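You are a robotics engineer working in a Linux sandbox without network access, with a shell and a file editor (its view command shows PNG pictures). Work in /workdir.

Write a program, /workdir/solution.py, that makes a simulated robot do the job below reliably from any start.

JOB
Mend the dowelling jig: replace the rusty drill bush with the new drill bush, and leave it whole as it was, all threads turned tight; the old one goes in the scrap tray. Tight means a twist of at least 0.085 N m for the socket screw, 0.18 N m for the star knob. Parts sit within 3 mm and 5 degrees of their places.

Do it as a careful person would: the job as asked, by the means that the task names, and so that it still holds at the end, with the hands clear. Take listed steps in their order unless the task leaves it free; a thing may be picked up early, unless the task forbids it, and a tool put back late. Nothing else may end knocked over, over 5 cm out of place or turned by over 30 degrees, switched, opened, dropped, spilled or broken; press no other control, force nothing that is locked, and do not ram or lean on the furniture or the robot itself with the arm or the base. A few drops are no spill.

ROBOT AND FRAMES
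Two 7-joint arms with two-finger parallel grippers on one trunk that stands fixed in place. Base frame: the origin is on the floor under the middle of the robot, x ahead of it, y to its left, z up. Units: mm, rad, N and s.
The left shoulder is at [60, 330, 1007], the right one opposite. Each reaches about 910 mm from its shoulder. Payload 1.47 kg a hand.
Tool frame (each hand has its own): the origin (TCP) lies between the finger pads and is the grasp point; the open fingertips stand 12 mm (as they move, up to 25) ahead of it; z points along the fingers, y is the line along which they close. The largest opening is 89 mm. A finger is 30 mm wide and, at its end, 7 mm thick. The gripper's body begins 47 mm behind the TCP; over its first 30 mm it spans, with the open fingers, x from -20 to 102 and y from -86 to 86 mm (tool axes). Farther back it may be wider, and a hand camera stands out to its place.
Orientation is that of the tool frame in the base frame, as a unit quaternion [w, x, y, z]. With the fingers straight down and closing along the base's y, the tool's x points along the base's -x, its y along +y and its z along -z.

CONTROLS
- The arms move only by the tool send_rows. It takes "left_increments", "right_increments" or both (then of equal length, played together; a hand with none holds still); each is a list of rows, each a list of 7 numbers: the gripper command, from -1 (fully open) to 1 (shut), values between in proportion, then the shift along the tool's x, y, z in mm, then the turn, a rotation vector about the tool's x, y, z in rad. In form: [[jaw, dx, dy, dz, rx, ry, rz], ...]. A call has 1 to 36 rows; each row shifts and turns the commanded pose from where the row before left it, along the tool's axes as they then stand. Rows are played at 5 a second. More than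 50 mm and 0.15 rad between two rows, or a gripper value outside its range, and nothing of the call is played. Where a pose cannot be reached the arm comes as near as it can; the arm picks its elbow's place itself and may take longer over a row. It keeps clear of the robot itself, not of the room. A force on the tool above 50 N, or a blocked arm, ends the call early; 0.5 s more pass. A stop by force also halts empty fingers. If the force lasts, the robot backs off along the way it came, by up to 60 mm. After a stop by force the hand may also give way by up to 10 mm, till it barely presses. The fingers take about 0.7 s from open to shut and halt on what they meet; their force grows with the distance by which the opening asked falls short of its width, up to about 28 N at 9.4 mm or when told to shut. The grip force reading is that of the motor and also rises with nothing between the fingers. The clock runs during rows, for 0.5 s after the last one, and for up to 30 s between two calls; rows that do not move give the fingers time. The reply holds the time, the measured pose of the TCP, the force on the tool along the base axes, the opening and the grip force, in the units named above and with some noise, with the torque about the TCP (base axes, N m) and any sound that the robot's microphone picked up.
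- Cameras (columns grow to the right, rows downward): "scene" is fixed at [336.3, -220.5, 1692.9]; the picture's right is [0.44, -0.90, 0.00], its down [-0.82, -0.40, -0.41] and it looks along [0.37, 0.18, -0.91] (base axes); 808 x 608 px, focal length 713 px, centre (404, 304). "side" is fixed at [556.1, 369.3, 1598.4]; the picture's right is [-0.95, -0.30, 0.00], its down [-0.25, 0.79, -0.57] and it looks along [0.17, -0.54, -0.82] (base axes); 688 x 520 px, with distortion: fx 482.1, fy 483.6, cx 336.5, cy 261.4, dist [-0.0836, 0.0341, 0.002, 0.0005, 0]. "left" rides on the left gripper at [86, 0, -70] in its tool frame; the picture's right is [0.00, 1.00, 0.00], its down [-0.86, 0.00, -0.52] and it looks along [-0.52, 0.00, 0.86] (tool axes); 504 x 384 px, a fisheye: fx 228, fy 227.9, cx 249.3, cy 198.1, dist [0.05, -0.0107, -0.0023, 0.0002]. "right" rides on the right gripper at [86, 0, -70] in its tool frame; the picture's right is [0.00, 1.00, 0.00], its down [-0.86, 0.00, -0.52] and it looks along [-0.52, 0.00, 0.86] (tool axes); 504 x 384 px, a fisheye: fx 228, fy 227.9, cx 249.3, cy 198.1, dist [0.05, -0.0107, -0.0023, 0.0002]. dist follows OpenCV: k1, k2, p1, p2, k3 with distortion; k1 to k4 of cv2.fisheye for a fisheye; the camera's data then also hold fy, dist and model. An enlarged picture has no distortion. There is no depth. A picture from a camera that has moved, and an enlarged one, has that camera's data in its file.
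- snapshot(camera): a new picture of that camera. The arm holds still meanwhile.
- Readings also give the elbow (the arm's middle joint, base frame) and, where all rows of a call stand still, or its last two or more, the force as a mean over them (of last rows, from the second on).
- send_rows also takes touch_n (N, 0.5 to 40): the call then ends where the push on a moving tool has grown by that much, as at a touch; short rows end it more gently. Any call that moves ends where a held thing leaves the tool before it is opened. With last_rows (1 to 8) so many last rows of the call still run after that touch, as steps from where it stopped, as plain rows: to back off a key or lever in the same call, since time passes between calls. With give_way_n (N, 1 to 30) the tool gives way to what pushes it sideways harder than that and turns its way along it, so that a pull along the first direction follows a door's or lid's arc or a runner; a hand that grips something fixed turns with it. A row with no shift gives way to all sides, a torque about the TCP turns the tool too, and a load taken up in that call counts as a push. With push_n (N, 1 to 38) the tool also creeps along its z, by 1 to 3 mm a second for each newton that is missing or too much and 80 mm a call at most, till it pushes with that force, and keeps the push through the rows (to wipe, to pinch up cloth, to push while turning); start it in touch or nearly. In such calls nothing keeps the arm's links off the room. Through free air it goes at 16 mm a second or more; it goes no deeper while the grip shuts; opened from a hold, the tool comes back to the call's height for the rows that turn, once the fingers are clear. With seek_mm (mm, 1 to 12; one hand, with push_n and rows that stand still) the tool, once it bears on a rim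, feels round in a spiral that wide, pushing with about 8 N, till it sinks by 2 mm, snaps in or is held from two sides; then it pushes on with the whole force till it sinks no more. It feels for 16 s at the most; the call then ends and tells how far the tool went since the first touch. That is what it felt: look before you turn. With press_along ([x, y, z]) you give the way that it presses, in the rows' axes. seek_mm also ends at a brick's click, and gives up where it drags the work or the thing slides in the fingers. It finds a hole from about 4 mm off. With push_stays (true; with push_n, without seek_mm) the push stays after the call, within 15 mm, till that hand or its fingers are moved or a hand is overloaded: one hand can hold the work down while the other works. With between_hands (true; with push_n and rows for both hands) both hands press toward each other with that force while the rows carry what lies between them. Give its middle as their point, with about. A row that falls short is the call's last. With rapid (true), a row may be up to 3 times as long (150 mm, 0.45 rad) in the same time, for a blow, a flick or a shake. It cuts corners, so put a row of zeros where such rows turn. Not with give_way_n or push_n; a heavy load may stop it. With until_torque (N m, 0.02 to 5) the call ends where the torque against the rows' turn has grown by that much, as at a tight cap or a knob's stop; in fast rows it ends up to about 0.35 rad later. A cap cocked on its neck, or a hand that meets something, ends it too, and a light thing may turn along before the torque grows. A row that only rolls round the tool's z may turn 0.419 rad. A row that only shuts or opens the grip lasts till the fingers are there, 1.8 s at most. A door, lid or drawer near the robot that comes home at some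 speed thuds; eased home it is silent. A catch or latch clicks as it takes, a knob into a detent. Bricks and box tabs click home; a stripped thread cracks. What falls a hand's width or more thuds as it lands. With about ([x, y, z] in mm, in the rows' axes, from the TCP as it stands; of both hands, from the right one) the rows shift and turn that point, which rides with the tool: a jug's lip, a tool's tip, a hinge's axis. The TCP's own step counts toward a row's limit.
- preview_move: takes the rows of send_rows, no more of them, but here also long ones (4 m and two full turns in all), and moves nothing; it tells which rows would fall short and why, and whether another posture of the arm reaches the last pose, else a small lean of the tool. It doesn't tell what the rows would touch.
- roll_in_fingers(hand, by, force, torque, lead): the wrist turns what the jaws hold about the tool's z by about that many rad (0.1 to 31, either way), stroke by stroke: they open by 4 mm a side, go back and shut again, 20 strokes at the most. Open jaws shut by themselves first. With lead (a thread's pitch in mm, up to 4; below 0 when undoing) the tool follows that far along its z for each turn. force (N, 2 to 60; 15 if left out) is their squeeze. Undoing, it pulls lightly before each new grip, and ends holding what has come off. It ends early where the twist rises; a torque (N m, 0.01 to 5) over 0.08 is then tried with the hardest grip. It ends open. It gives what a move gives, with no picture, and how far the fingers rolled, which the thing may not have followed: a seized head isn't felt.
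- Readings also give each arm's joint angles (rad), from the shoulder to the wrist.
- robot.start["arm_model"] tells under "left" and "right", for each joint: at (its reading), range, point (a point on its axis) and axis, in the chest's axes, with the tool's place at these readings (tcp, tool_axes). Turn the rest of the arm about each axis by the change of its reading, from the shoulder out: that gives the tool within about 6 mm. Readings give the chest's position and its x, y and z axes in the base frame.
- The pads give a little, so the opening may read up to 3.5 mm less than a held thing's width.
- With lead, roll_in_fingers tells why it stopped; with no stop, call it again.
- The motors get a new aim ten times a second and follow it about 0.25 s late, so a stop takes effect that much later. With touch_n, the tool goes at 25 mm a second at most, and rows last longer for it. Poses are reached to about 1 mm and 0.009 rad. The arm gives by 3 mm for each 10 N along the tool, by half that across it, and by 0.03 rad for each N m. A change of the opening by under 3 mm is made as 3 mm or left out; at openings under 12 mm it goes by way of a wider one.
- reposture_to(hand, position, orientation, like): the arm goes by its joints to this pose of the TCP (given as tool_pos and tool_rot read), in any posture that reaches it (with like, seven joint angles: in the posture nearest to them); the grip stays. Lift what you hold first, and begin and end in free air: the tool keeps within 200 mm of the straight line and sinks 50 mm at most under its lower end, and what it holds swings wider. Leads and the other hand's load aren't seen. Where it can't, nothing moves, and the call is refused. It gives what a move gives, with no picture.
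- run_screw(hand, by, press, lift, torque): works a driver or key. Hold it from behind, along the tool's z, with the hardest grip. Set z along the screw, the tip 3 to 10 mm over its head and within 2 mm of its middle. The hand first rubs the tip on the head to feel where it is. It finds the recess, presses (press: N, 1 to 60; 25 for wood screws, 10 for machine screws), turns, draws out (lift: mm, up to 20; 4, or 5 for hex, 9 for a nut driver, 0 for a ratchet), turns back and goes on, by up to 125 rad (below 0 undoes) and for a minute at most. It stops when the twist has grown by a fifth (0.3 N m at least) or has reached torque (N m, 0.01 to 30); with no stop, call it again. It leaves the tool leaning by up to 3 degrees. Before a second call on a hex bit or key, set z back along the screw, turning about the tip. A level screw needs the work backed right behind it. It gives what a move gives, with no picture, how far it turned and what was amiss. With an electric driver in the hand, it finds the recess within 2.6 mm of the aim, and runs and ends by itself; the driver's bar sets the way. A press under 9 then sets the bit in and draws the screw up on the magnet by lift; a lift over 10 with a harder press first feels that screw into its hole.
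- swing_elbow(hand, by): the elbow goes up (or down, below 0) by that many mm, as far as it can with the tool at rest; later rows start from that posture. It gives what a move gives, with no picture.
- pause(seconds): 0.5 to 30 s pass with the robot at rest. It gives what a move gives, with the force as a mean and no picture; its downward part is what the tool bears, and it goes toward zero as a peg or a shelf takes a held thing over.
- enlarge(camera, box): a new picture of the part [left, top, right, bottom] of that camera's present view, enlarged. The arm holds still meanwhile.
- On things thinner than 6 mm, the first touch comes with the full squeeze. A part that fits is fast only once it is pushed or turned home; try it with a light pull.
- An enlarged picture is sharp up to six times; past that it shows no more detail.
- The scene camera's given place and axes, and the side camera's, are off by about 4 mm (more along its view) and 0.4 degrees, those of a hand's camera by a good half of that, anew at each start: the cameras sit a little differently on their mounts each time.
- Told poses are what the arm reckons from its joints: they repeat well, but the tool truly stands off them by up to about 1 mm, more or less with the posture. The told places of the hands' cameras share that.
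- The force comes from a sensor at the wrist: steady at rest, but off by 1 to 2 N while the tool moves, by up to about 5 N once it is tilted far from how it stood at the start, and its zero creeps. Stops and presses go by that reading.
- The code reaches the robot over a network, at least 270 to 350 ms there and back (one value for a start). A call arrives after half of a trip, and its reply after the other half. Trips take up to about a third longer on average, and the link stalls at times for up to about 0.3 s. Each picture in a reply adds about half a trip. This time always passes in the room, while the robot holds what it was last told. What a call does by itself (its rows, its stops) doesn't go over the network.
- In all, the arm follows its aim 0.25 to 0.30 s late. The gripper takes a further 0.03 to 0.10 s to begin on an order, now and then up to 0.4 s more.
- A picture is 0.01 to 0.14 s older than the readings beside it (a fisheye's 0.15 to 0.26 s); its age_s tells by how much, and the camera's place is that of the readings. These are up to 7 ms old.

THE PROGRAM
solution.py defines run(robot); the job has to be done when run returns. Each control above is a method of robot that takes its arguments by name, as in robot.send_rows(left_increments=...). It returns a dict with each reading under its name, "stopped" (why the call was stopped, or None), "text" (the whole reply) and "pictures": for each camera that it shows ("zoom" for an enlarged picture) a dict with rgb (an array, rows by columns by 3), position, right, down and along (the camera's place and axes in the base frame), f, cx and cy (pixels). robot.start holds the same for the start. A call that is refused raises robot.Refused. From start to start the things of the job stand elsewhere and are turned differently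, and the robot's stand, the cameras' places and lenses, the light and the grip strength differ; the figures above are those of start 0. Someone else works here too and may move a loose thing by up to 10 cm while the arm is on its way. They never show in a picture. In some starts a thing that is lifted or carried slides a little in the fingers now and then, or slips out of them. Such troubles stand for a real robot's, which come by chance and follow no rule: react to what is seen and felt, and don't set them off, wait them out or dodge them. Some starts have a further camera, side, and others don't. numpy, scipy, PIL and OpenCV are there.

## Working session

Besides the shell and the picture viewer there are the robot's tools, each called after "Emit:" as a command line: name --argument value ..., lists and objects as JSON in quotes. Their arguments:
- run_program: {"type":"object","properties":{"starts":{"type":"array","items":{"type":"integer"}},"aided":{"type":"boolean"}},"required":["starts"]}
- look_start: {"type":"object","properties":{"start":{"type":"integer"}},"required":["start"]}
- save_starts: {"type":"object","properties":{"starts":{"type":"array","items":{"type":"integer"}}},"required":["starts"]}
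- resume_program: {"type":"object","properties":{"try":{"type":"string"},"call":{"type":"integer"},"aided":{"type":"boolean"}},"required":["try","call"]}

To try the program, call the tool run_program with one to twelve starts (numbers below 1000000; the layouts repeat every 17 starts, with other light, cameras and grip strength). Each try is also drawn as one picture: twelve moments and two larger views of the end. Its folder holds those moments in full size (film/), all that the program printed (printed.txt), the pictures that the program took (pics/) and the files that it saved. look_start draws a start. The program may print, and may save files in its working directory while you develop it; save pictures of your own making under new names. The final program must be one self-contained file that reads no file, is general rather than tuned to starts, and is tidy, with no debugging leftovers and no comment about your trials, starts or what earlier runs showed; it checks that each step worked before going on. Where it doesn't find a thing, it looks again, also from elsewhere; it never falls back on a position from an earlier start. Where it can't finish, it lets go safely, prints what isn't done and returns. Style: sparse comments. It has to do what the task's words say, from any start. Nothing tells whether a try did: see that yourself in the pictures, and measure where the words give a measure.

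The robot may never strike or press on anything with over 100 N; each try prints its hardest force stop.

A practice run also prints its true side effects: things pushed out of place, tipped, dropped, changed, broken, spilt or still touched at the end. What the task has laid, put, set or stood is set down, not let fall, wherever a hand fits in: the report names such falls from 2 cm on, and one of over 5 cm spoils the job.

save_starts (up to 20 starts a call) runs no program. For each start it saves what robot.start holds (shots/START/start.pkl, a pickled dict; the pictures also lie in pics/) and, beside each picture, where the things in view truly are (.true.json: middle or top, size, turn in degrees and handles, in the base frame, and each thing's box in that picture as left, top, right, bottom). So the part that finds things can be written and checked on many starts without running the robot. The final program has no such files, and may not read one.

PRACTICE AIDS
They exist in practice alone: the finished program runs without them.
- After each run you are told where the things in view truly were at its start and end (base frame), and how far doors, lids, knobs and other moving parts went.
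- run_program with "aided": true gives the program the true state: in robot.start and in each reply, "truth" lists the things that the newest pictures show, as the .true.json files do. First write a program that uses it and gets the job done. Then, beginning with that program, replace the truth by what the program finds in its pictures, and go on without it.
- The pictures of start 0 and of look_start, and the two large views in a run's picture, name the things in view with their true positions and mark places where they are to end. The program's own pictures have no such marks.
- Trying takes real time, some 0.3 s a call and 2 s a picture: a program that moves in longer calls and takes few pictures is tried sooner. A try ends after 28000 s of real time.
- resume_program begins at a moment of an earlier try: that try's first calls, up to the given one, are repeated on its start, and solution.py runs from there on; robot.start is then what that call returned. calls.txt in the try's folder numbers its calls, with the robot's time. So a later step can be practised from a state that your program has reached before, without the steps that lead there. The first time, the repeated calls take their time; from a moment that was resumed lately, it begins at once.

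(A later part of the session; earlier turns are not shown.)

```bash
cd /workdir && ls && wc -l src/* && cat src/a_geometry.py src/b_vision.py
```

```text
__pycache__
build.sh
dev
dims.py
ed.py
fing.py
lay.py
lg.sh
lt.sh
m.png
m0.png
m1.png
m2.png
mends.pkl
mock.py
mont.py
ms.py
pics
res.py
runs
shots
show.py
solution.py
src
src_020
start0
t1.py
t10.py
t2.py
t3.py
t4.py
t5.py
t6.py
t7.py
t8.py
t9.py
vt.py
vv.py
  270 src/a_geometry.py
  185 src/b_vision.py
  115 src/c_world.py
  243 src/d_arm.py
  179 src/e_bench.py
  391 src/f_hands.py
  708 src/g_job.py
 2091 total
"""Mend the dowelling jig: swap its rusty drill bush for the new one. Units: mm, rad, N."""
from functools import lru_cache

import cv2
import numpy as np
from scipy.spatial import ConvexHull
from scipy.spatial.transform import Rotation

PI = np.pi
UP = np.array([0.0, 0.0, 1.0])


# ---------------------------------------------------------------- geometry

def frame(pos=(0, 0, 0), yaw=0.0, pitch=0.0, roll=0.0):
    cy, sy, cp, sp, cr, sr = (f(a) for a in (yaw, pitch, roll) for f in (np.cos, np.sin))
    return np.array([[cy * cp, cy * sp * sr - sy * cr, cy * sp * cr + sy * sr, pos[0]],
                     [sy * cp, sy * sp * sr + cy * cr, sy * sp * cr - cy * sr, pos[1]],
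                     [-sp, cp * sr, cp * cr, pos[2]], [0, 0, 0, 1]])


def axes(x, y, z, pos):
    T = np.eye(4)
    T[:3] = np.column_stack([x, y, z, pos])
    return T


def twist(shift, turn, about):
    """The motion that turns by a rotation vector about a point and then shifts."""
    T = np.eye(4)
    T[:3, :3] = Rotation.from_rotvec(turn).as_matrix()
    T[:3, 3] = np.add(about, shift) - T[:3, :3] @ about
    return T


def raised(T, height):
    return frame((0, 0, height)) @ T


def carry(T, X):
    return np.asarray(X, float) @ T[:3, :3].T + T[:3, 3]


def rotvec(T):
    return Rotation.from_matrix(T[:3, :3]).as_rotvec()


def yaw_of(T):
    return np.arctan2(T[1, 0], T[0, 0])


def tilt_of(T):
    return np.arccos(np.clip(T[2, 2], -1, 1))


def wrap(angle, period=2 * PI):
    return (angle + period / 2) % period - period / 2


def unit(v):
    return v / (np.linalg.norm(v, axis=-1, keepdims=True) + 1e-12)


def apart(A, B):
    return np.linalg.norm(A[:3, 3] - B[:3, 3])


def grid(*ranges):
    return np.stack(np.meshgrid(*ranges, indexing='ij'), -1).reshape(-1, len(ranges))


def spread(low, high, step):
    return np.linspace(low, high, int(np.ceil((high - low) / step)) + 1)


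inv, norm = np.linalg.inv, np.linalg.norm


# ---------------------------------------------------------------- shapes

class Shape:
    """Convex solids, points on their skin, and edge samples (point, tangent, rounding radius)."""

    def __init__(self, step=2.5):
        self.step, self.solids = step, []
        self.edges, self.skin = np.zeros((0, 7)), np.zeros((0, 3))

    def curve(self, points, tangents, radius=0.0):
        rows = np.column_stack([points, unit(tangents), np.full(len(points), radius)])
        self.edges = np.vstack([self.edges, rows])
        return self

    def line(self, a, b, radius=0.0):
        n = max(2, int(norm(np.subtract(b, a)) / self.step))
        along = np.tile(np.subtract(b, a, dtype=float), (n, 1))
        return self.curve(a + along * (np.arange(n)[:, None] + 0.5) / n, along, radius)

    def ring(self, r, z, at=(0, 0), lobes=0.0, radius=0.0):
        t = np.linspace(0, 2 * PI, 48 if lobes else int(10 + 2 * r), endpoint=False)
        r = r + lobes * np.cos(6 * t)
        points = np.column_stack([at[0] + r * np.cos(t), at[1] + r * np.sin(t), 0 * t + z])
        return self.curve(points, np.roll(points, -1, 0) - np.roll(points, 1, 0), radius)

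    def solid(self, corners):
        planes = np.unique(ConvexHull(corners).equations.round(3), axis=0)
        low, high = corners.min(0), corners.max(0)
        points = grid(*(spread(a, b, 2 * self.step) for a, b in zip(low, high)))
        depth = (points @ planes[:, :3].T + planes[:, 3]).max(1)
        self.skin = np.vstack([self.skin, corners, points[abs(depth) < 0.1]])
        self.solids.append((planes, corners, (low + high) / 2, norm(high - low) / 2))
        return self

    def box(self, length, width, z0, z1, at=(0, 0), radius=0.0):
        low = np.array([at[0] - length / 2, at[1] - width / 2, z0]) + radius
        high = np.array([at[0] + length / 2, at[1] + width / 2, z1]) - radius
        corners = grid(*zip(low, high))
        for i in range(8):
            for bit in (1, 2, 4):
                if not i & bit:
                    self.line(corners[i], corners[i | bit], radius)
        if radius:
            corners = (corners[:, None] + radius * unit(grid(*[(-1.0, 0.0, 1.0)] * 3))).reshape(-1, 3)
        return self.solid(corners[ConvexHull(corners).vertices])

    def rod(self, r, z0, z1, at=(0, 0), chamfer=0.0):
        self.ring(r, z0 + chamfer, at).ring(r, z1 - chamfer, at)
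        return self.line((*at, z0 + chamfer), (*at, z1 - chamfer), r).core(r, z0, z1, at)

    def core(self, r, z0, z1, at=(0, 0)):
        t, z = grid(np.arange(12) * PI / 6, spread(z0, z1, 2 * self.step)).T
        return self.solid(np.column_stack([at[0] + r * np.cos(t), at[1] + r * np.sin(t), z]))

    def add(self, other, T=np.eye(4), outlined=True):
        """Take in another shape at a pose; without outline it only hides and blocks."""
        if outlined:
            edges = other.edges
            self.curve(carry(T, edges[:, :3]), edges[:, 3:6] @ T[:3, :3].T, edges[:, 6])
            self.skin = np.vstack([self.skin, carry(T, other.skin)])
        back = inv(T)
        for planes, corners, mid, size in other.solids:
            self.solids.append((planes @ back, carry(T, corners), carry(T, mid), size))
        return self

    def hides(self, points, eye):
        hidden, rays = np.zeros(len(points), bool), eye - points
        ways = unit(rays)
        for planes, _, mid, size in self.solids:
            to_mid = mid - points
            near = (to_mid ** 2).sum(1) - np.maximum((to_mid * ways).sum(1), 0) ** 2 < size ** 2
            near &= ~hidden
            if near.any():
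                rate = rays[near] @ planes[:, :3].T + 1e-9
                t = -(points[near] @ planes[:, :3].T + planes[:, 3] + 0.15) / rate
                enter = np.where(rate < 0, t, 0).max(1)
                hidden[near] = np.maximum(enter, 0) < np.where(rate > 0, t, 1).min(1)
        return hidden

    def outline(self, T, eye, cover=None, most=None):
        """Base-frame points and tangents of the edges that an eye can see."""
        edges = self.edges
        if most and len(edges) > most:
            edges = edges[np.linspace(0, len(edges) - 1, most).astype(int)]
        local = carry(inv(T), eye)
        rounded = edges[:, 6] > 0
        side = unit(np.cross(edges[:, 3:6], local - edges[:, :3])) * edges[:, 6:]
        points = np.vstack([edges[:, :3] + side, (edges[:, :3] - side)[rounded]])
        tangents = np.vstack([edges[:, 3:6], edges[rounded, 3:6]])
        seen = ~self.hides(points, local)
        points, tangents = carry(T, points[seen]), tangents[seen] @ T[:3, :3].T
        seen = np.ones(len(points), bool) if cover is None else ~cover.hides(points, eye)
        return points[seen], tangents[seen]


BUSH_SEATS = [(-32, -10), (0, -10), (32, -10)]
SCREW_SEATS = [(-57, -10), (57, -10)]
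STUD, PINS = (0, 17), [(-40, 17), (40, 17)]


def body_shape():
    shape = Shape().box(144, 56, 0, 30).rod(3, 30, 67, STUD, 0.8)
    for at in BUSH_SEATS:
        shape.ring(7.5, 30, at)
    return shape


def plate_shape():
    shape = Shape().box(136, 52, 0, 10)
    for at in PINS:
        shape.rod(3, 10, 19, at, 0.8)
    for at in BUSH_SEATS:
        shape.ring(7.7, 10, at)
    return shape


def bar_shape():
    shape = Shape().box(100, 18, 0, 16)
    for u, z in grid((-40, 0, 40), (0, 16)):
        shape.ring(3.7, z, (u, 0))
    return shape


def knob_shape():
    shape = Shape().rod(7, 0, 8).core(12.1, 8.5, 22)
    for turn in range(3):
        shape.add(Shape().box(28.5, 7, 9, 21.5), frame(yaw=turn * PI / 3), False)
    return shape.ring(13.85, 9, lobes=1.75).ring(12.5, 20.8, lobes=1.75, radius=1.2)


def bush_shape():
    shape = Shape(1.5).rod(7, 0.8, 20).rod(10, 20, 24).rod(7, 24, 39.2).core(6.2, 0, 40)
    return shape.ring(6.2, 40).ring(6.2, 0).ring(4.1, 39.9).ring(4.1, 0.1)


def screw_shape():
    return Shape(1.5).rod(3, 0, 20).rod(5, 20, 26, chamfer=0.3)


def key_shape():
    return Shape().box(76, 20, 92, 112, radius=4).rod(2.7, 0, 92)


def key_tip_shape():
    shape, turns = Shape(2.0), np.arange(7) * PI / 3 + PI / 6
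    corners = 2.89 * np.column_stack([np.cos(turns), np.sin(turns), 0 * turns])
    for corner in corners[1:]:
        shape.line(corner, corner + 26 * UP)
    shape.step = 0.3
    for a, b in zip(corners, corners[1:]):
        shape.line(a, b)
    shape.step = 2.0
    return shape.solid(np.vstack([corners, corners + 40 * UP]))


def block_shape():
    return Shape().box(36, 40, 0, 45).ring(3.5, 45)


def holder_shape():
    return Shape().box(30, 100, 0, 16)


def board_shape():
    return Shape(6.0).box(310, 640, -9, 0).box(40, 40, 0, 14, (80, 261))


def tray_shape():
    shape = Shape().box(76, 100, 0, 4)
    shape.edges = shape.edges[:0]
    for side in (-1, 1):
        shape.box(4, 104, 0, 22, (side * 40.5, 0), 1.5).box(79, 4, 0, 22, (0, side * 53), 1.5)
    return shape


def tip_ahead(width):
    return float(np.interp(width, [0, 14, 20, 30, 40, 52, 70, 89], [24.5, 25, 25, 24.7, 24, 22.4, 18.5, 12]))


@lru_cache(None)
def finger_shape(width, grow=0.0):
    shape, tip = Shape(2.0), tip_ahead(width) + grow
    for side in (-1, 1):
        for wide, thick, back in ((30, 7.3, 0), (16, 14.2, 8), (27, 17, 41), (18, 27, 44), (18, 40, 53)):
            shape.box(wide + 2 * grow, thick + 2 * grow, tip - 70, tip - back, (0, side * (width + thick) / 2))
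    return shape


@lru_cache(None)
def hand_points(width):
    body = Shape(3.5).box(44, 172, -110, -45).box(84, 60, -110, -45, (62, 0))
    return np.vstack([finger_shape(width).skin, body.skin, Shape(8.0).core(58, -300, -110).skin])


# ---------------------------------------------------------------- seeing

FLAT = np.eye(6)[:, [0, 1, 5]]          # ways to move: shift x, y, z, then turn x, y, z
LEVEL = np.eye(6)[:, [0, 1, 2, 5]]
SHIFT = np.eye(6)[:, [0, 1]]


def pixels_of(picture, points):
    """Where points show in a camera's whole, distorted picture."""
    x, y, z = ((points - picture['position']) @ picture[k] for k in ('right', 'down', 'along'))
    r, k = np.hypot(x, y) + 1e-9, picture.get('dist', [0] * 4)
    if picture.get('model') == 'fisheye':
        t = np.arctan2(r, z)
        scale = t * np.polyval([*k[3::-1], 1], t * t) / r
    else:
        z = np.maximum(z, 1.0)
        scale = np.polyval([k[1], k[0], 1], np.minimum(r / z, 1.0) ** 2) / z
    return [picture['cx'], picture['cy']] + picture['f'] * np.column_stack([scale * x, scale * y])


def camera_pose(picture):
    T = axes(*(picture[k] for k in ('right', 'down', 'along', 'position')))
    T[:3, :3] = Rotation.from_matrix(T[:3, :3]).as_matrix()
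    return T


class View:
    """An enlarged picture, its camera's pose and what hides parts of it."""

    def __init__(self, picture, pose, cover=None):
        self.rgb, self.pose, self.cover = picture['rgb'], pose, cover
        self.f, self.centre = picture['f'], np.array([picture['cx'], picture['cy']])
        self.size = np.array(self.rgb.shape[1::-1])
        self.tone = np.log(self.rgb.astype(np.float32) + 25)
        self._slopes, self._maps = {}, {}

    @property
    def eye(self):
        return self.pose[:3, 3]

    def project(self, points):
        local = (points - self.eye) @ self.pose[:3, :3]
        depth = np.maximum(local[..., 2:], 1.0)
        return self.centre + self.f * local[..., :2] / depth, depth[..., 0] / self.f

    def inside(self, pixels):
        return ((pixels > 3) & (pixels < self.size - 4)).all(-1)

    def slopes(self, blur):
        blur = 2 ** (round(2 * np.log2(np.clip(blur, 1, 6))) / 2)
        if blur not in self._slopes:
            smooth = cv2.GaussianBlur(self.tone, (0, 0), blur) * blur / 8
            self._slopes[blur] = [cv2.Sobel(smooth, cv2.CV_32F, *d) for d in ((1, 0), (0, 1))]
        return self._slopes[blur]

    def samples(self, shape, T, most=None):
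        """Visible edge points, their pixels and normals, and the mm that a pixel spans there."""
        points, tangents = shape.outline(T, self.eye, self.cover, most)
        pixels, scale = self.project(points)
        way = (self.project(points + 0.1 * tangents)[0] - pixels) * scale[:, None]
        keep = self.inside(pixels) & (norm(way, axis=1) > 0.02)
        return points[keep], pixels[keep], unit(way[keep]) @ [[0, 1], [-1, 0]], scale[keep]

    def offsets(self, shape, T, reach):
        """For each visible edge point: the way (base frame) and distance to the picture's edge."""
        points, pixels, normals, scale = self.samples(shape, T)
        if len(points) < 8:
            return points, points, scale * 0, scale * 0
        steps = np.linspace(-1, 1, 21)
        span = np.maximum(reach / scale, 2.5)
        probe = (pixels[:, None] + (span[:, None] * steps)[..., None] * normals[:, None]).astype(np.float32)
        gx, gy = (cv2.remap(g, probe, None, cv2.INTER_LINEAR) for g in self.slopes(np.median(span) / 7))
        nx, ny = normals.T[:, :, None, None]
        power = norm(gx * nx + gy * ny, axis=2) - norm(gy * nx - gx * ny, axis=2)
        before, mid, after = power[:, :-2], power[:, 1:-1], power[:, 2:]
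        merit = np.sqrt(np.maximum(mid, 0)) * np.exp(-1.2 * steps[1:-1] ** 2) * (mid >= np.maximum(before, after))
        row, best = np.arange(len(points)), merit.argmax(1)
        before, mid, after = before[row, best], mid[row, best], after[row, best]
        fine = np.clip((after - before) / (2 * (2 * mid - before - after) + 1e-9), -0.5, 0.5)
        distance = (steps[best + 1] + 0.1 * fine) * span * scale
        weight = np.clip((mid - 0.007) / 0.028, 0, 1) * (merit[row, best] > 0)
        ways = np.column_stack([normals, -((pixels - self.centre) * normals).sum(1) / self.f])
        return points, ways @ self.pose[:3, :3].T, distance, weight

    def score(self, shape, T):
        """The share of the visible outline that the picture bears out."""
        slack = 0.35 + self.project(T[:3, 3])[1]
        points, _, distance, weight = self.offsets(shape, T, 2 * slack)
        return (np.sqrt(weight) * (abs(distance) < slack)).sum() / max(len(points), 25, len(shape.edges) / 5)

    def edge_maps(self, slack):
        """Edge strength in eight directions, widened by so many pixels."""
        slack = max(1, int(round(slack)))
        if slack not in self._maps:
            gx, gy = self.slopes(slack / 3)
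            maps = []
            for t in np.arange(8) * PI / 8:
                c, s = np.cos(t), np.sin(t)
                power = norm(gx * c + gy * s, axis=2) - 2 * norm(gy * c - gx * s, axis=2)
                power = np.sqrt(np.clip((power - 0.01) / 0.08, 0, 1)).astype(np.float32)
                power = cv2.dilate(power, np.ones((2 * slack - 1,) * 2, np.uint8))
                maps.append(cv2.GaussianBlur(power, (0, 0), slack / 2))
            self._maps[slack] = np.pad(np.stack(maps)[:, 1:-1, 1:-1], ((0, 0), (1, 1), (1, 1)))
        return self._maps[slack]

    def sweep(self, shape, poses, radius, step):
        """Slide each pose over a level square; give (merit, best pose) for each, best first."""
        span = spread(-radius, radius, step)
        shifts, found = grid(span, span, [0.0]), []
        maps = self.edge_maps(0.7 * step / self.project(poses[0][:3, 3])[1])
        for T in poses:
            points, _, normals, _ = self.samples(shape, T, 220)
            if len(points) < 12:
                continue
            bins = np.rint(np.arctan2(normals[:, 1], normals[:, 0]) * 8 / PI).astype(int) % 8
            pixels = np.clip(np.rint(self.project(points + shifts[:, None])[0]), 0, self.size - 1).astype(int)
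            merit = maps[bins, pixels[..., 1], pixels[..., 0]].sum(1) / max(len(points), 25, min(len(shape.edges) / 5, 44))
            found.append((merit.max(), frame(shifts[merit.argmax()]) @ T))
        return sorted(found, key=lambda f: -f[0])

    def colour_share(self, shape, T, test):
        """The share of the shape's visible area that passes a colour test."""
        points = carry(T, shape.skin + 0.15 * (shape.skin.mean(0) - shape.skin))
        pixels = self.project(points)[0]
        keep = self.inside(pixels)
        if self.cover is not None:
            keep &= ~self.cover.hides(points, self.eye)
        if keep.sum() < 5:
            return 0.0
        u, v = pixels[keep].astype(int).T
        return test(*self.rgb[v, u].T.astype(float)).mean()


def distinct(rated, shape, most):
    """The (rating, pose) pairs, best first, with only so many at one place."""
    kept, middle = [], shape.skin.mean(0)
    for rating, T in sorted(rated, key=lambda f: -f[0]):
        if sum(norm(carry(T, middle) - carry(F, middle)) < 18 for _, F in kept) < most:
            kept.append((rating, T))
    return kept


def robust(distance, weight, reach):
    return np.sqrt(weight) * np.clip(1 - (distance / reach) ** 2, 0, 1)


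def fit(views, shape, T, ways=FLAT, reach=2.5, about=None, stiffness=0.3):
    """Move a shape in the given ways until its outline lies on the pictures' edges."""
    for span in np.geomspace(reach, 0.6, 6):
        centre = T[:3, 3] if about is None else carry(T, about)
        A, b = [np.diag([1, 1, 1, 20, 20, 20]) * stiffness], [np.zeros(6)]
        for view in views:
            points, normals, distance, weight = view.offsets(shape, T, span)
            w = robust(distance, weight, max(span, 2.5 * view.project(centre)[1]))
            A.append(np.hstack([normals, np.cross(points - centre, normals)]) * w[:, None])
            b.append(distance * w)
        step = ways @ np.linalg.lstsq(np.vstack(A) @ ways, np.concatenate(b), rcond=None)[0]
        T = twist(step[:3], step[3:], centre) @ T
    return T


def calibrate(views, tools, shape, poses):
    """From one still shape, found in each of several hand pictures: its pose and the camera seat's error."""
    told = [inv(tool) @ view.pose for view, tool in zip(views, tools)]
    A = np.vstack([np.hstack([np.eye(2), -tool[:2, :2]]) for tool in tools])
    x, y, *shift = np.linalg.lstsq(A, np.concatenate([T[:2, 3] for T in poses]), rcond=None)[0]
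    T = frame((x, y, np.mean([T[2, 3] for T in poses])), yaw_of(poses[0]))
    error = np.array([*shift, 0, 0, 0, 0])
    prior = np.diag([0.3, 0.3, 100, 300, 300, 300])
    for span in np.geomspace(2.0, 0.6, 7):
        A, b = [np.hstack([np.zeros((6, 4)), prior])], [-prior @ error]
        for view, tool, seat in zip(views, tools, told):
            view.pose = tool @ twist(error[:3], error[3:], seat[:3, 3]) @ seat
            points, normals, distance, weight = view.offsets(shape, T, span)
            w, R = robust(distance, weight, max(span, 1.0)), tool[:3, :3]
            thing = np.hstack([normals, np.cross(points - T[:3, 3], normals)]) @ LEVEL
            camera = np.hstack([normals @ R, np.cross(points - view.eye, normals) @ R])
            A.append(np.hstack([thing, -camera]) * w[:, None])
            b.append(distance * w)
        step = np.linalg.lstsq(np.vstack(A), np.concatenate(b), rcond=None)[0]
        T = twist(step[:3], step[3] * UP, T[:3, 3]) @ T
        error += step[4:]
    return T, twist(error[:3], error[3:], told[0][:3, 3])
```

```bash
cd /workdir && cat src/c_world.py src/d_arm.py
```

```text
# ---------------------------------------------------------------- things

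def is_blue(r, g, b):
    return (b > 1.5 * r + 8) & (b > 1.1 * g)


def is_red(r, g, b):
    return (r > 1.45 * g + 8) & (r > 1.45 * b)


def is_painted(r, g, b):
    return is_blue(r, g, b) | is_red(r, g, b)


def is_brown(r, g, b):
    return (r > 1.2 * g + 4) & (r > 1.3 * b + 4)


def is_yellow(r, g, b):
    return (g > 1.9 * b + 10) & (r > 0.9 * g) & (r < 1.35 * g)


class Grip:
    """Pads close on a part at a point; the hand's x axis takes one of the headings."""

    def __init__(self, point, width, depth, headings, gap=12, roll=0.0):
        self.point, self.width, self.depth = np.array(point, float), width, depth
        self.base = frame(point, roll=roll)
        self.headings, self.opening = headings, min(width + gap, 89)

    def tool(self, heading, lean=0.0, depth=None, aside=0.0):
        """The tool's pose in the part's frame."""
        ahead = tip_ahead(self.width) - (self.depth if depth is None else depth)
        return self.base @ frame(yaw=heading, roll=PI) @ frame(pitch=lean) @ frame((aside, 0, -ahead))

    def spans(self, shape, tool):
        """Whether nothing wider than the grip comes between the pads."""
        x, y, z = carry(inv(tool), shape.skin).T
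        return (abs(y[(abs(x) < 16) & (z < tip_ahead(self.width) + 1)]) < self.width / 2 + 1).all()


class Part:
    """A thing whose pose is kept in its parent's frame: another part, a hand, or none."""

    def __init__(self, name, shape, period=0.0, colour=None, grips=(), rests=(), travel=0.0):
        self.name, self.shape, self.period, self.colour = name, shape, period, colour
        self.travel = travel        # how far it slides into or out of its seat
        self.grips, self.rests = grips, [frame(pitch=p, roll=r) for p, r in ((0, 0), *rests)]
        self.parent, self.offset, self.seat, self.lost = None, None, None, False

    @property
    def pose(self):
        return self.offset if self.parent is None else self.parent.pose @ self.offset

    @pose.setter
    def pose(self, T):
        self.offset = T if self.parent is None else inv(self.parent.pose) @ T

    def attach(self, parent, T=None):
        T = self.pose if T is None else T
        self.parent = parent
        self.pose = T

    @property
    def seated(self):
        return self.seat is not None and self.parent is self.seat[0]

    def rides_on(self, other):
        return self is other or (isinstance(self.parent, Part) and self.parent.rides_on(other))

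    def resting(self, rest, xy, yaw, floor):
        """The pose that lies in this rest on a level floor, its middle over xy."""
        T = frame(yaw=yaw) @ rest
        points = carry(T, self.shape.skin)
        middle = (points.min(0) + points.max(0)) / 2
        return frame((*(xy - middle[:2]), floor - points[:, 2].min())) @ T


class Relief:
    """The height of whatever stands on the bench, in 1 mm cells."""
    CORNER, CELLS = np.array([300, -900]), (900, 1800)

    def __init__(self, shapes, bench):
        self.height, self.grown = np.full(self.CELLS, bench, np.float32), {}
        solids = [corners for shape in shapes for _, corners, _, _ in shape.solids]
        for corners in sorted(solids, key=lambda c: c[:, 2].max()):
            hull = cv2.convexHull(np.rint(16 * (corners[:, :2] - self.CORNER)[:, ::-1]).astype(np.int32))
            cv2.fillConvexPoly(self.height, hull, float(corners[:, 2].max()), cv2.LINE_8, 4)

    def cells(self, points):
        return tuple(np.clip(np.rint(points[..., :2] - self.CORNER), 0, np.subtract(self.CELLS, 1)).astype(int).T)

    def under(self, points, margin=0):
        if margin not in self.grown:
            disc = cv2.getStructuringElement(cv2.MORPH_ELLIPSE, (2 * margin + 1,) * 2)
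            self.grown[margin] = cv2.dilate(self.height, disc)
        return self.grown[margin][self.cells(points)]

    def clearance(self, points, T, margin):
        points = carry(T, points)
        return (points[:, 2] - self.under(points, margin)).min()

    def buried(self, points, floor):
        """The share of the points that lie within things higher than a floor."""
        under = self.under(points)
        return ((under > floor) & (points[:, 2] < under - 3)).mean()

    def room(self, floor):
        """For each cell, the signed distance to the nearest thing; the floor's own edge may come nearer."""
        free = self.height < floor + 2
        outside, inside, edge = (cv2.distanceTransform(cells.astype(np.uint8), cv2.DIST_L2, 5)
                                 for cells in (free, ~free, self.height > floor - 2))
        return np.minimum(outside - inside, np.where(edge > 6, edge + 14, edge - 7))


# ---------------------------------------------------------------- the arms

class Trouble(Exception):
    """A step did not work; it may be tried again."""


class Link:
    """The robot, and its newest readings."""

    def __init__(self, robot):
        self.robot, self.readings = robot, robot.start

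    def call(self, control, **arguments):
        try:
            reply = getattr(self.robot, control)(**arguments)
        except self.robot.Refused as why:
            raise Trouble(f'{control} was refused: {why}')
        if 'left_tool_pos' in reply:
            self.readings = reply
        return reply

    def enlarge(self, camera, whole, points):
        """An enlarged picture that holds the points; whole is a plain picture with the camera's data."""
        pixels = pixels_of(whole, points)
        size = np.array(whole['rgb'].shape[1::-1])
        half = np.minimum(max(np.ptp(pixels, axis=0).max() / 2, size[0] / 20), size / 2)
        middle = np.clip((pixels.min(0) + pixels.max(0)) / 2, half, size - half)
        box = [int(v) for v in (*(middle - half), *(middle + half))]
        return self.call('enlarge', camera=camera, box=box)['pictures']['zoom']


class Arm:
    WRIST, CRANK, LENGTH = 247, 76, 648     # TCP to wrist, the wrist's offset, wrist to shoulder at most
    ROLL = 2.8                              # usable travel of the last joint, either way

    def __init__(self, link, name):
        self.link, self.name, self.side = link, name, 1 if name == 'right' else -1
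        start = link.readings
        self.shoulder = np.add(start['chest position'], start['arm_model'][name]['point'][0])
        self.whole = start['pictures'][name]
        self.sag, self.mend, self.sighted = 0.0, np.eye(4), False
        self.sightings, self.steady = [], (None, None)
        self.mount, self.bias = inv(self.told) @ camera_pose(self.whole), np.zeros(3)
        self.jaw = 1 - 2 * self.width / 89
        self.held = self.held_grip = self.held_width = None

    def read(self, what):
        return self.link.readings[f'{self.name}_{what}']

    @property
    def told(self):
        T = frame(self.read('tool_pos'))
        T[:3, :3] = Rotation.from_quat(np.roll(self.read('tool_rot'), -1)).as_matrix()
        return T

    @property
    def pose(self):
        """The tool's pose; a picture tells it more finely than a reading does."""
        readings, T = self.steady
        return raised(T if readings is self.link.readings else self.told, self.sag)

    @property
    def width(self):
        return self.read('gripper_width')

    @property
    def force(self):
        return np.array(self.link.readings.get(f'{self.name}_mean force', self.read('wrist_force')))

    @property
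    def torque(self):
        return np.array(self.read('torque'))

    @property
    def turn(self):
        return self.roll(self.pose)

    def outward(self, pos, z):
        way = (pos - self.WRIST * z - self.shoulder) * [1, 1, 0]
        return unit(way - (way @ z) * z)

    def spare(self, T):
        """How much farther the arm could stretch at a pose."""
        pos, z = T[:3, 3], T[:3, 2]
        return self.LENGTH - norm(pos - self.WRIST * z - self.CRANK * self.outward(pos, z) - self.shoulder)

    def strain(self, T):
        return 0.05 * max(40 - self.spare(T), 0)

    def roll(self, T):
        """The turn of the hand from camera outward: about what the last joint has to give."""
        out = self.outward(T[:3, 3], T[:3, 2])
        return np.arctan2(-out @ T[:3, 1], out @ T[:3, 0])

    def posed(self, pos, roll=0.0, z=-UP):
        out = self.outward(np.asarray(pos, float), z)
        return axes(out, np.cross(z, out), z, pos) @ frame(yaw=roll)

    def reaches(self, T, rise=0.0):
        return abs(self.roll(T)) < 2.6 and 10 < min(self.spare(T), self.spare(raised(T, rise))) < 290

    def between(self, start, goal, step, turn):
        """Poses from start to goal; the hand rolls the way that the last joint can go."""
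        first, last = self.roll(start), self.roll(goal)
        if abs(first) > 2:
            joint = self.side * self.read('joint angles')[6]
            first = joint + wrap(first - joint)
        if abs(last) > 2.7:
            last = first + wrap(last - first)
        swing = abs(last - first) + 1.1 * norm(goal[:3, 2] - start[:3, 2]) + apart(start, goal) / 450
        n = int(max(apart(start, goal) / step, swing / turn)) + 1
        mixed = (start + (goal - start) * i / n for i in range(1, n + 1))
        return [self.posed(T[:3, 3], first + (last - first) * (i + 1) / n, unit(T[:3, 2]))
                for i, T in enumerate(mixed)]

    def rows_through(self, poses, start=None):
        rows, here = [], self.pose if start is None else start
        for T in poses:
            step = inv(here) @ T
            n = int(max(norm(step[:3, 3]) / 48, norm(rotvec(step)) / 0.148)) + 1
            part = twist([0, 0, 0], rotvec(step) / n, np.zeros(3))[:3, :3]
            shift = step[:3, 3] / n
            for _ in range(n):
                rows.append([self.jaw, *shift, *rotvec(step) / n])
                shift = part.T @ shift
            here = T
        return rows

    def rest_rows(self, n=1):
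        return [[self.jaw, 0, 0, 0, 0, 0, 0]] * n

    def shift_rows(self, shift, n=1):
        return [[self.jaw, *(self.pose[:3, :3].T @ shift / n), 0, 0, 0]] * n

    def roll_rows(self, angle, about, ahead=0.0, most=0.4, axis=UP):
        """Rows that roll the hand about an axis through a point of the tool."""
        n = int(max(abs(angle) / most, np.hypot(angle * norm(np.cross(about, axis)), ahead) / 1.85)) + 1
        turn = axis * angle / n
        return [[self.jaw, *twist(axis * ahead / n, turn, about)[:3, 3], *turn]] * n

    def send(self, rows, **options):
        """Play rows; gives why they were stopped, if they were."""
        stopped = None
        for i in range(0, len(rows), 36):
            options[f'{self.name}_increments'] = np.array(rows[i:i + 36], float).tolist()
            stopped = self.link.call('send_rows', **options)['stopped']
            if stopped:
                break
        self.check_hold(stopped)
        return stopped

    def check_hold(self, stopped):
        part = self.held
        if part and ('left the tool' in (stopped or '') or self.width < self.held_width - 4):
            self.forget()
            part.lost = True
            raise Trouble(f'the {part.name} left the fingers')

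    def arrive(self, stopped, goal):
        if stopped or apart(self.pose, goal) > 8 or norm(rotvec(inv(self.pose) @ goal)) > 0.06:
            raise Trouble(f'the {self.name} arm did not get there ({stopped})')

    def follow(self, poses):
        self.arrive(self.send(self.rows_through(poses)), poses[-1])

    def move(self, goal, step=30.0):
        self.follow(self.between(self.pose, goal, step, 0.14))

    def feel(self, goal, step=2.0, force=4.0):
        """Go to a near pose until something is touched; gives the distance that was left."""
        self.send(self.rows_through(self.between(self.pose, goal, step, 0.05)), touch_n=force)
        return self.pose[2, 3] - goal[2, 3]

    def settle(self, goal, point=(0, 0, 0), within=0.5):
        """Correct the pose until a point of the tool stands where the goal has it."""
        for _ in range(3):
            if within < 0.6 and self.steady[0] is not self.link.readings:
                self.picture(carry(self.pose, [point]))
            miss = carry(goal, point) - carry(self.pose, point)
            turn = rotvec(goal @ inv(self.pose))
            if norm(miss[:2]) < within and abs(miss[2]) < 1 and norm(turn) < 0.012:
                return
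            miss -= 0.2 * unit(miss)
            self.follow([twist(miss, turn * (norm(turn) > 0.008), carry(self.pose, point)) @ self.pose])

    def press(self, force=1):
        """Come to push with a force, which then stays."""
        self.send(self.rest_rows(5), push_n=force)

    def set_jaw(self, width):
        self.jaw = float(np.clip(1 - 2 * width / 89, -1, 1))

    def shut(self, part, grip):
        self.jaw = 1.0
        self.send(self.rest_rows())
        if not -3.5 < self.width - grip.width < 4.5:
            raise Trouble(f'the fingers closed to {self.width} mm on the {part.name}')

    def hold(self, part, grip):
        """Take the part to be in the fingers, which have centred it."""
        self.held, self.held_grip, self.held_width = part, grip, self.width
        part.attach(self)
        part.offset = frame((0, -carry(part.offset, grip.point)[1], 0)) @ part.offset

    def forget(self, parent=None):
        if self.held:
            self.held.attach(parent)
        self.held = None

    def release(self, opening, parent=None):
        self.forget(parent)
        self.set_jaw(opening)
        self.send(self.rest_rows())

    def unfold(self, goal):
        """Go to a pose in free air, in the posture with the elbow straight up."""
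        way = goal[:3, 3] - self.shoulder
        like = [self.side * np.arctan2(way[1], way[0]), 0.4, 0, 1.5, 0, 1.2, self.side * self.roll(goal)]
        self.link.call('reposture_to', hand=self.name, position=(goal[:3, 3] - self.sag * UP).tolist(),
                       orientation=np.roll(Rotation.from_matrix(goal[:3, :3]).as_quat(), 1).tolist(),
                       like=[float(q) for q in like])

    def learn_mount(self):
        """Split the camera's told poses into a mount that rides on the tool and a bias that does not."""
        tools, lenses = np.swapaxes(self.sightings, 0, 1)
        A = np.vstack([np.hstack([T[:3, :3], np.eye(3)[:, :2]]) for T in tools])
        *at, dx, dy = np.linalg.lstsq(A, (lenses - tools)[:, :3, 3].ravel(), rcond=None)[0]
        turn = Rotation.from_matrix((inv(tools) @ lenses)[:, :3, :3]).mean().as_rotvec()
        self.mount, self.bias, self.sighted = twist(at, turn, np.zeros(3)), np.array([dx, dy, 0]), True

    def picture(self, points):
        """An enlarged picture from the hand's camera that holds the points."""
        lens = self.pose @ self.mend @ self.mount
        whole = dict(self.whole, **dict(zip(('right', 'down', 'along', 'position'), lens[:3].T)))
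        picture = self.link.enlarge(self.name, whole, points)
        self.sightings.append((self.told, camera_pose(picture)))
        if self.sighted:
            self.learn_mount()
        self.steady = self.link.readings, frame(-self.bias) @ camera_pose(picture) @ inv(self.mount)
        fingers = Shape().add(finger_shape(round(self.width), 0.7), self.pose, False)
        return View(picture, self.pose @ self.mend @ self.mount, fingers)
```

```bash
cd /workdir && cat src/e_bench.py
```

```text
# ---------------------------------------------------------------- knowing where things are

MAT, BENCH = 749.0, 740.0
SURE = 0.6          # share of an outline that must be seen to believe a pose
QUARTER = PI / 2


class Bench:
    """The things on the bench, and the looking that keeps their poses true."""

    def __init__(self, robot):
        self.link = Link(robot)
        self.right, self.left = Arm(self.link, 'right'), Arm(self.link, 'left')
        self.fixed = {name: np.eye(4) for name in ('scene', 'side') if name in robot.start['pictures']}
        lengthwise, crosswise, sixfold = (0, PI), (QUARTER, -QUARTER), np.arange(6) * PI / 3
        anyhow = np.arange(72) * PI / 36
        lying = ((0, QUARTER - 0.15), (0, QUARTER + 0.09))
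        bush_grips = [Grip((0, 0, 33), 14, 6, anyhow, 7), Grip((0, 0, 36.5), 14, 3.5, anyhow, 8),
                      Grip((0, 0, 22), 20, 6, anyhow, 8), Grip((0, 0, 20), 40, 5, lengthwise, 14, -QUARTER),
                      Grip((0, 0, 7), 14, 5, anyhow[::2], 8)]
        self.board = Part('board', board_shape(), 2 * PI)
        self.holder = Part('screw holder', holder_shape(), PI)
        self.block = Part('key block', block_shape(), PI)
        self.tray = Part('scrap tray', tray_shape(), PI, is_yellow)
        self.key = Part('hex key', key_shape(), PI, is_red,
                        [Grip((0, 0, 102), 20, 19, lengthwise, 20), Grip((0, 0, 102), 76, 6, crosswise)],
                        [(0, QUARTER), (0, QUARTER - 0.07)], 40)
        self.body = Part('jig', body_shape(), 2 * PI, is_painted,
                         [Grip((u, 0, 24), 56, 5, lengthwise, 16) for u in (-42, 42)])
        self.plate = Part('keeper plate', plate_shape(), 2 * PI, None, [Grip((0, 0, 5), 52, 3, lengthwise)], (), 33)
        self.bar = Part('stop bar', bar_shape(), PI, is_red,
                        [Grip((0, 0, 8), 18, 0.5, lengthwise, 9), Grip((0, 0, 8), 16, 4, lengthwise)],
                        [(0, QUARTER)], 23)
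        self.knob = Part('star knob', knob_shape(), PI / 3, None, [Grip((0, 0, 15), 28, 7, sixfold, 11)], (), 7)
        self.screws = [Part('socket screw', screw_shape(), 0, None,
                            [Grip((6.5 * np.sign(u), 0, 23), 10, 1.4, lengthwise, 5), Grip((0, 0, 23), 10, 1.4, anyhow, 8)],
                            lying[:1], 20) for u, _ in SCREW_SEATS]
        self.bushes = [Part('drill bush', bush_shape(), 0, None, bush_grips, lying, 20) for _ in BUSH_SEATS]
        self.new = Part('new bush', bush_shape(), 0, None, bush_grips, (*lying, (0, PI)), 20)
        seats = [(self.key, self.block, frame((0, 0, 5), QUARTER)), (self.plate, self.body, frame((0, 0, 34))),
                 (self.bar, self.body, frame((*STUD, 44))), (self.knob, self.body, frame((*STUD, 60))),
                 *((screw, self.plate, frame((*at, -10))) for screw, at in zip(self.screws, SCREW_SEATS)),
                 *((bush, self.body, frame((*at, 10))) for bush, at in zip(self.bushes, BUSH_SEATS))]
        for part, *seat in seats:
            part.parent, part.offset = part.seat = seat
        self.fittings = {self.holder: (-70, 250, 0), self.block: (-72, -250, 0), self.tray: (85, -250, 0)}
        self.parts = [self.board, *self.fittings, self.body, self.new] + [part for part, _, _ in seats]

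    def root(self, part):
        while isinstance(part.parent, Part) and part is not self.key:
            part = part.parent
        return part

    def known(self, *without):
        return [p for p in self.parts if self.board.offset is not None and not self.root(p).lost
                and not any(p.rides_on(other) for other in without)]

    def figure(self, part):
        """The shape of a part with all that rides on it."""
        def within(p):
            return np.eye(4) if p is part else within(p.parent) @ p.offset
        shape = Shape()
        for p in self.parts:
            if p.rides_on(part):
                shape.add(p.shape, within(p), outlined=p is part or p is not self.key)
        return shape

    def relief(self, *without, kept=()):
        held = [arm.held for arm in (self.left, self.right) if arm.held]
        things = [(p.shape, p.pose) for p in self.known(*without, *held)]
        things += [(Shape(50).box(200, 440, 0, 260, (345, 0)), self.board.pose), *kept]      # the leaflet's stand
        return Relief([Shape().add(shape, T, False) for shape, T in things], BENCH)

    def zoom(self, camera, points, *subjects):
        """A view from a hand (an Arm) or a fixed camera, with all but its subjects as cover."""
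        if isinstance(camera, Arm):
            view = camera.picture(points)
        else:
            picture = self.link.enlarge(camera, self.link.robot.start['pictures'][camera], points)
            view = View(picture, self.fixed[camera] @ camera_pose(picture), Shape())
        for part in self.known(*subjects):
            view.cover.add(part.shape, part.pose, False)
        return view

    @staticmethod
    def around(points, margin):
        return (points[:, None] + margin * grid((-1, 1), (-1, 1), [0])).reshape(-1, 3)

    def rate(self, view, part, shape, T):
        share = 1.0 if part.colour is None or part is self.body else view.colour_share(shape, T, part.colour)
        return view.score(shape, T) * min(1.0, 0.3 + 10 * share)

    def match(self, view, part, T, radius=8.0, turn=0.12, ways=FLAT):
        """The best (rating, pose) of a part near an expected pose."""
        shape = self.figure(part)
        middle = carry(T, shape.skin.mean(0))
        size = norm(carry(T, shape.skin)[:, :2] - middle[:2], axis=1).max()
        step = max(radius / 9, 0.7)
        turns = [0] if not part.period and tilt_of(T) < 0.3 else spread(-turn, turn, 1.5 * step / size)
        found = view.sweep(shape, [twist([0, 0, 0], a * UP, middle) @ T for a in turns], radius, step)
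        poses = [fit([view], shape, F, ways, 1.5 * step + 0.5) for _, F in found[:2]]
        return max(((self.rate(view, part, shape, F), F) for F in poses), key=lambda f: f[0], default=(0, T))

    def scan(self, view, part, centre, radius):
        """Likely (rating, pose) of a part lying anyhow within a radius, best first."""
        shape, relief = self.figure(part), self.relief(part, self.key)
        size = np.ptp(shape.skin, axis=0).max()
        step, cell = np.clip(size / 30, 1.5, 4), max(24, size / 2.5)
        if part.colour:
            mask = part.colour(*view.rgb.astype(float).transpose(2, 0, 1))
        else:
            mask = np.hypot(*(norm(g, axis=2) for g in view.slopes(1))) > 0.07
        mask = mask.astype(np.uint8)
        for _, corners, _, size_of in view.cover.solids:
            if size_of < 100 and part is not self.body and corners[:, 2].max() > MAT + 5:
                hull = cv2.convexHull(np.clip(view.project(corners)[0], -3000, 3000).astype(np.int32))
                cv2.fillConvexPoly(mask, hull, 0)
                cv2.polylines(mask, [hull], True, 0, 5)
        total = cv2.integral(np.pad(mask, 100))
        span, found = spread(-radius, radius, cell), []
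        for xy in centre[:2] + grid(span, span):
            floor = min(relief.under(xy), MAT + 44)
            pixel, scale = view.project(np.array([*xy, floor + 15]))
            if not view.inside(pixel):
                continue
            (u, v), r = pixel.astype(int) + 100, min(int(0.7 * cell / scale), 99)
            if (total[v + r, u + r] + total[v - r, u - r] - total[v + r, u - r] - total[v - r, u + r]) * scale < 25:
                continue
            floors = {floor, min(floor, MAT)} if part is not self.body else {MAT}
            poses = [part.resting(rest, xy, yaw, z) for z in floors for rest in part.rests
                     for yaw in self.yaws(part, rest, 3.5 * step / size)]
            found += view.sweep(shape, poses, 0.6 * cell, step)[:4]
        found = [(merit, T) for merit, T in found if relief.buried(carry(T, shape.skin), MAT + 5) < 0.12]
        poses = [fit([view], shape, T, FLAT, 1.5 * step) for _, T in distinct(found, shape, 4)[:24]]
        return distinct([(self.rate(view, part, shape, T), T) for T in poses], shape, 1)

    @staticmethod
    def yaws(part, rest, step):
        period = part.period if abs(rest[2, 2]) > 0.9 else 2 * PI
        return spread(0, period, step)[:-1] if period else np.zeros(1)

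    def locate_board(self):
        """The board's pose, and the fixed camera that shows it."""
        middle, shape = np.array([720, -100, MAT]), board_shape()
        for part, at in self.fittings.items():
            shape.add(part.shape, frame(at))
        for camera in self.fixed:
            view = self.zoom(camera, self.around(middle[None], 420), *self.parts)
            found = view.sweep(shape, [frame(middle, yaw) for yaw in spread(-0.3, 0.3, 0.025)], 240, 6)
            T = fit([view], shape, found[0][1], FLAT, 9)
            if view.score(shape, T) > 0.35:
                return T, camera
        raise Trouble('the board was not found')

    def place_board(self, T):
        self.board.pose = T
        for part, at in self.fittings.items():
            part.pose = T @ frame(at)

    def follow_board(self):
        """If the board has slid, take all that stands on it to have gone along."""
        old, (new, _) = self.board.pose, self.locate_board()
        if norm(carry(new, self.board.shape.skin) - carry(old, self.board.shape.skin), axis=1).max() > 6:
            for part in self.parts:
                if part.parent is None and (abs(carry(inv(old), part.pose[:3, 3])[:2]) < [155, 320]).all():
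                    part.pose = new @ inv(old) @ part.pose

    def survey(self):
        """Find the board and the jig on it."""
        T, camera = self.locate_board()
        self.place_board(T)
        self.body.pose, self.new.pose = T, T @ frame((45, 290, 0))
        self.body.lost = self.new.lost = True
        view = self.zoom(camera, carry(T, self.board.shape.skin), self.body)
        for rating, T in self.scan(view, self.body, T[:3, 3], 340)[:1]:
            if rating > SURE:
                self.body.pose, self.body.lost = T, False
```

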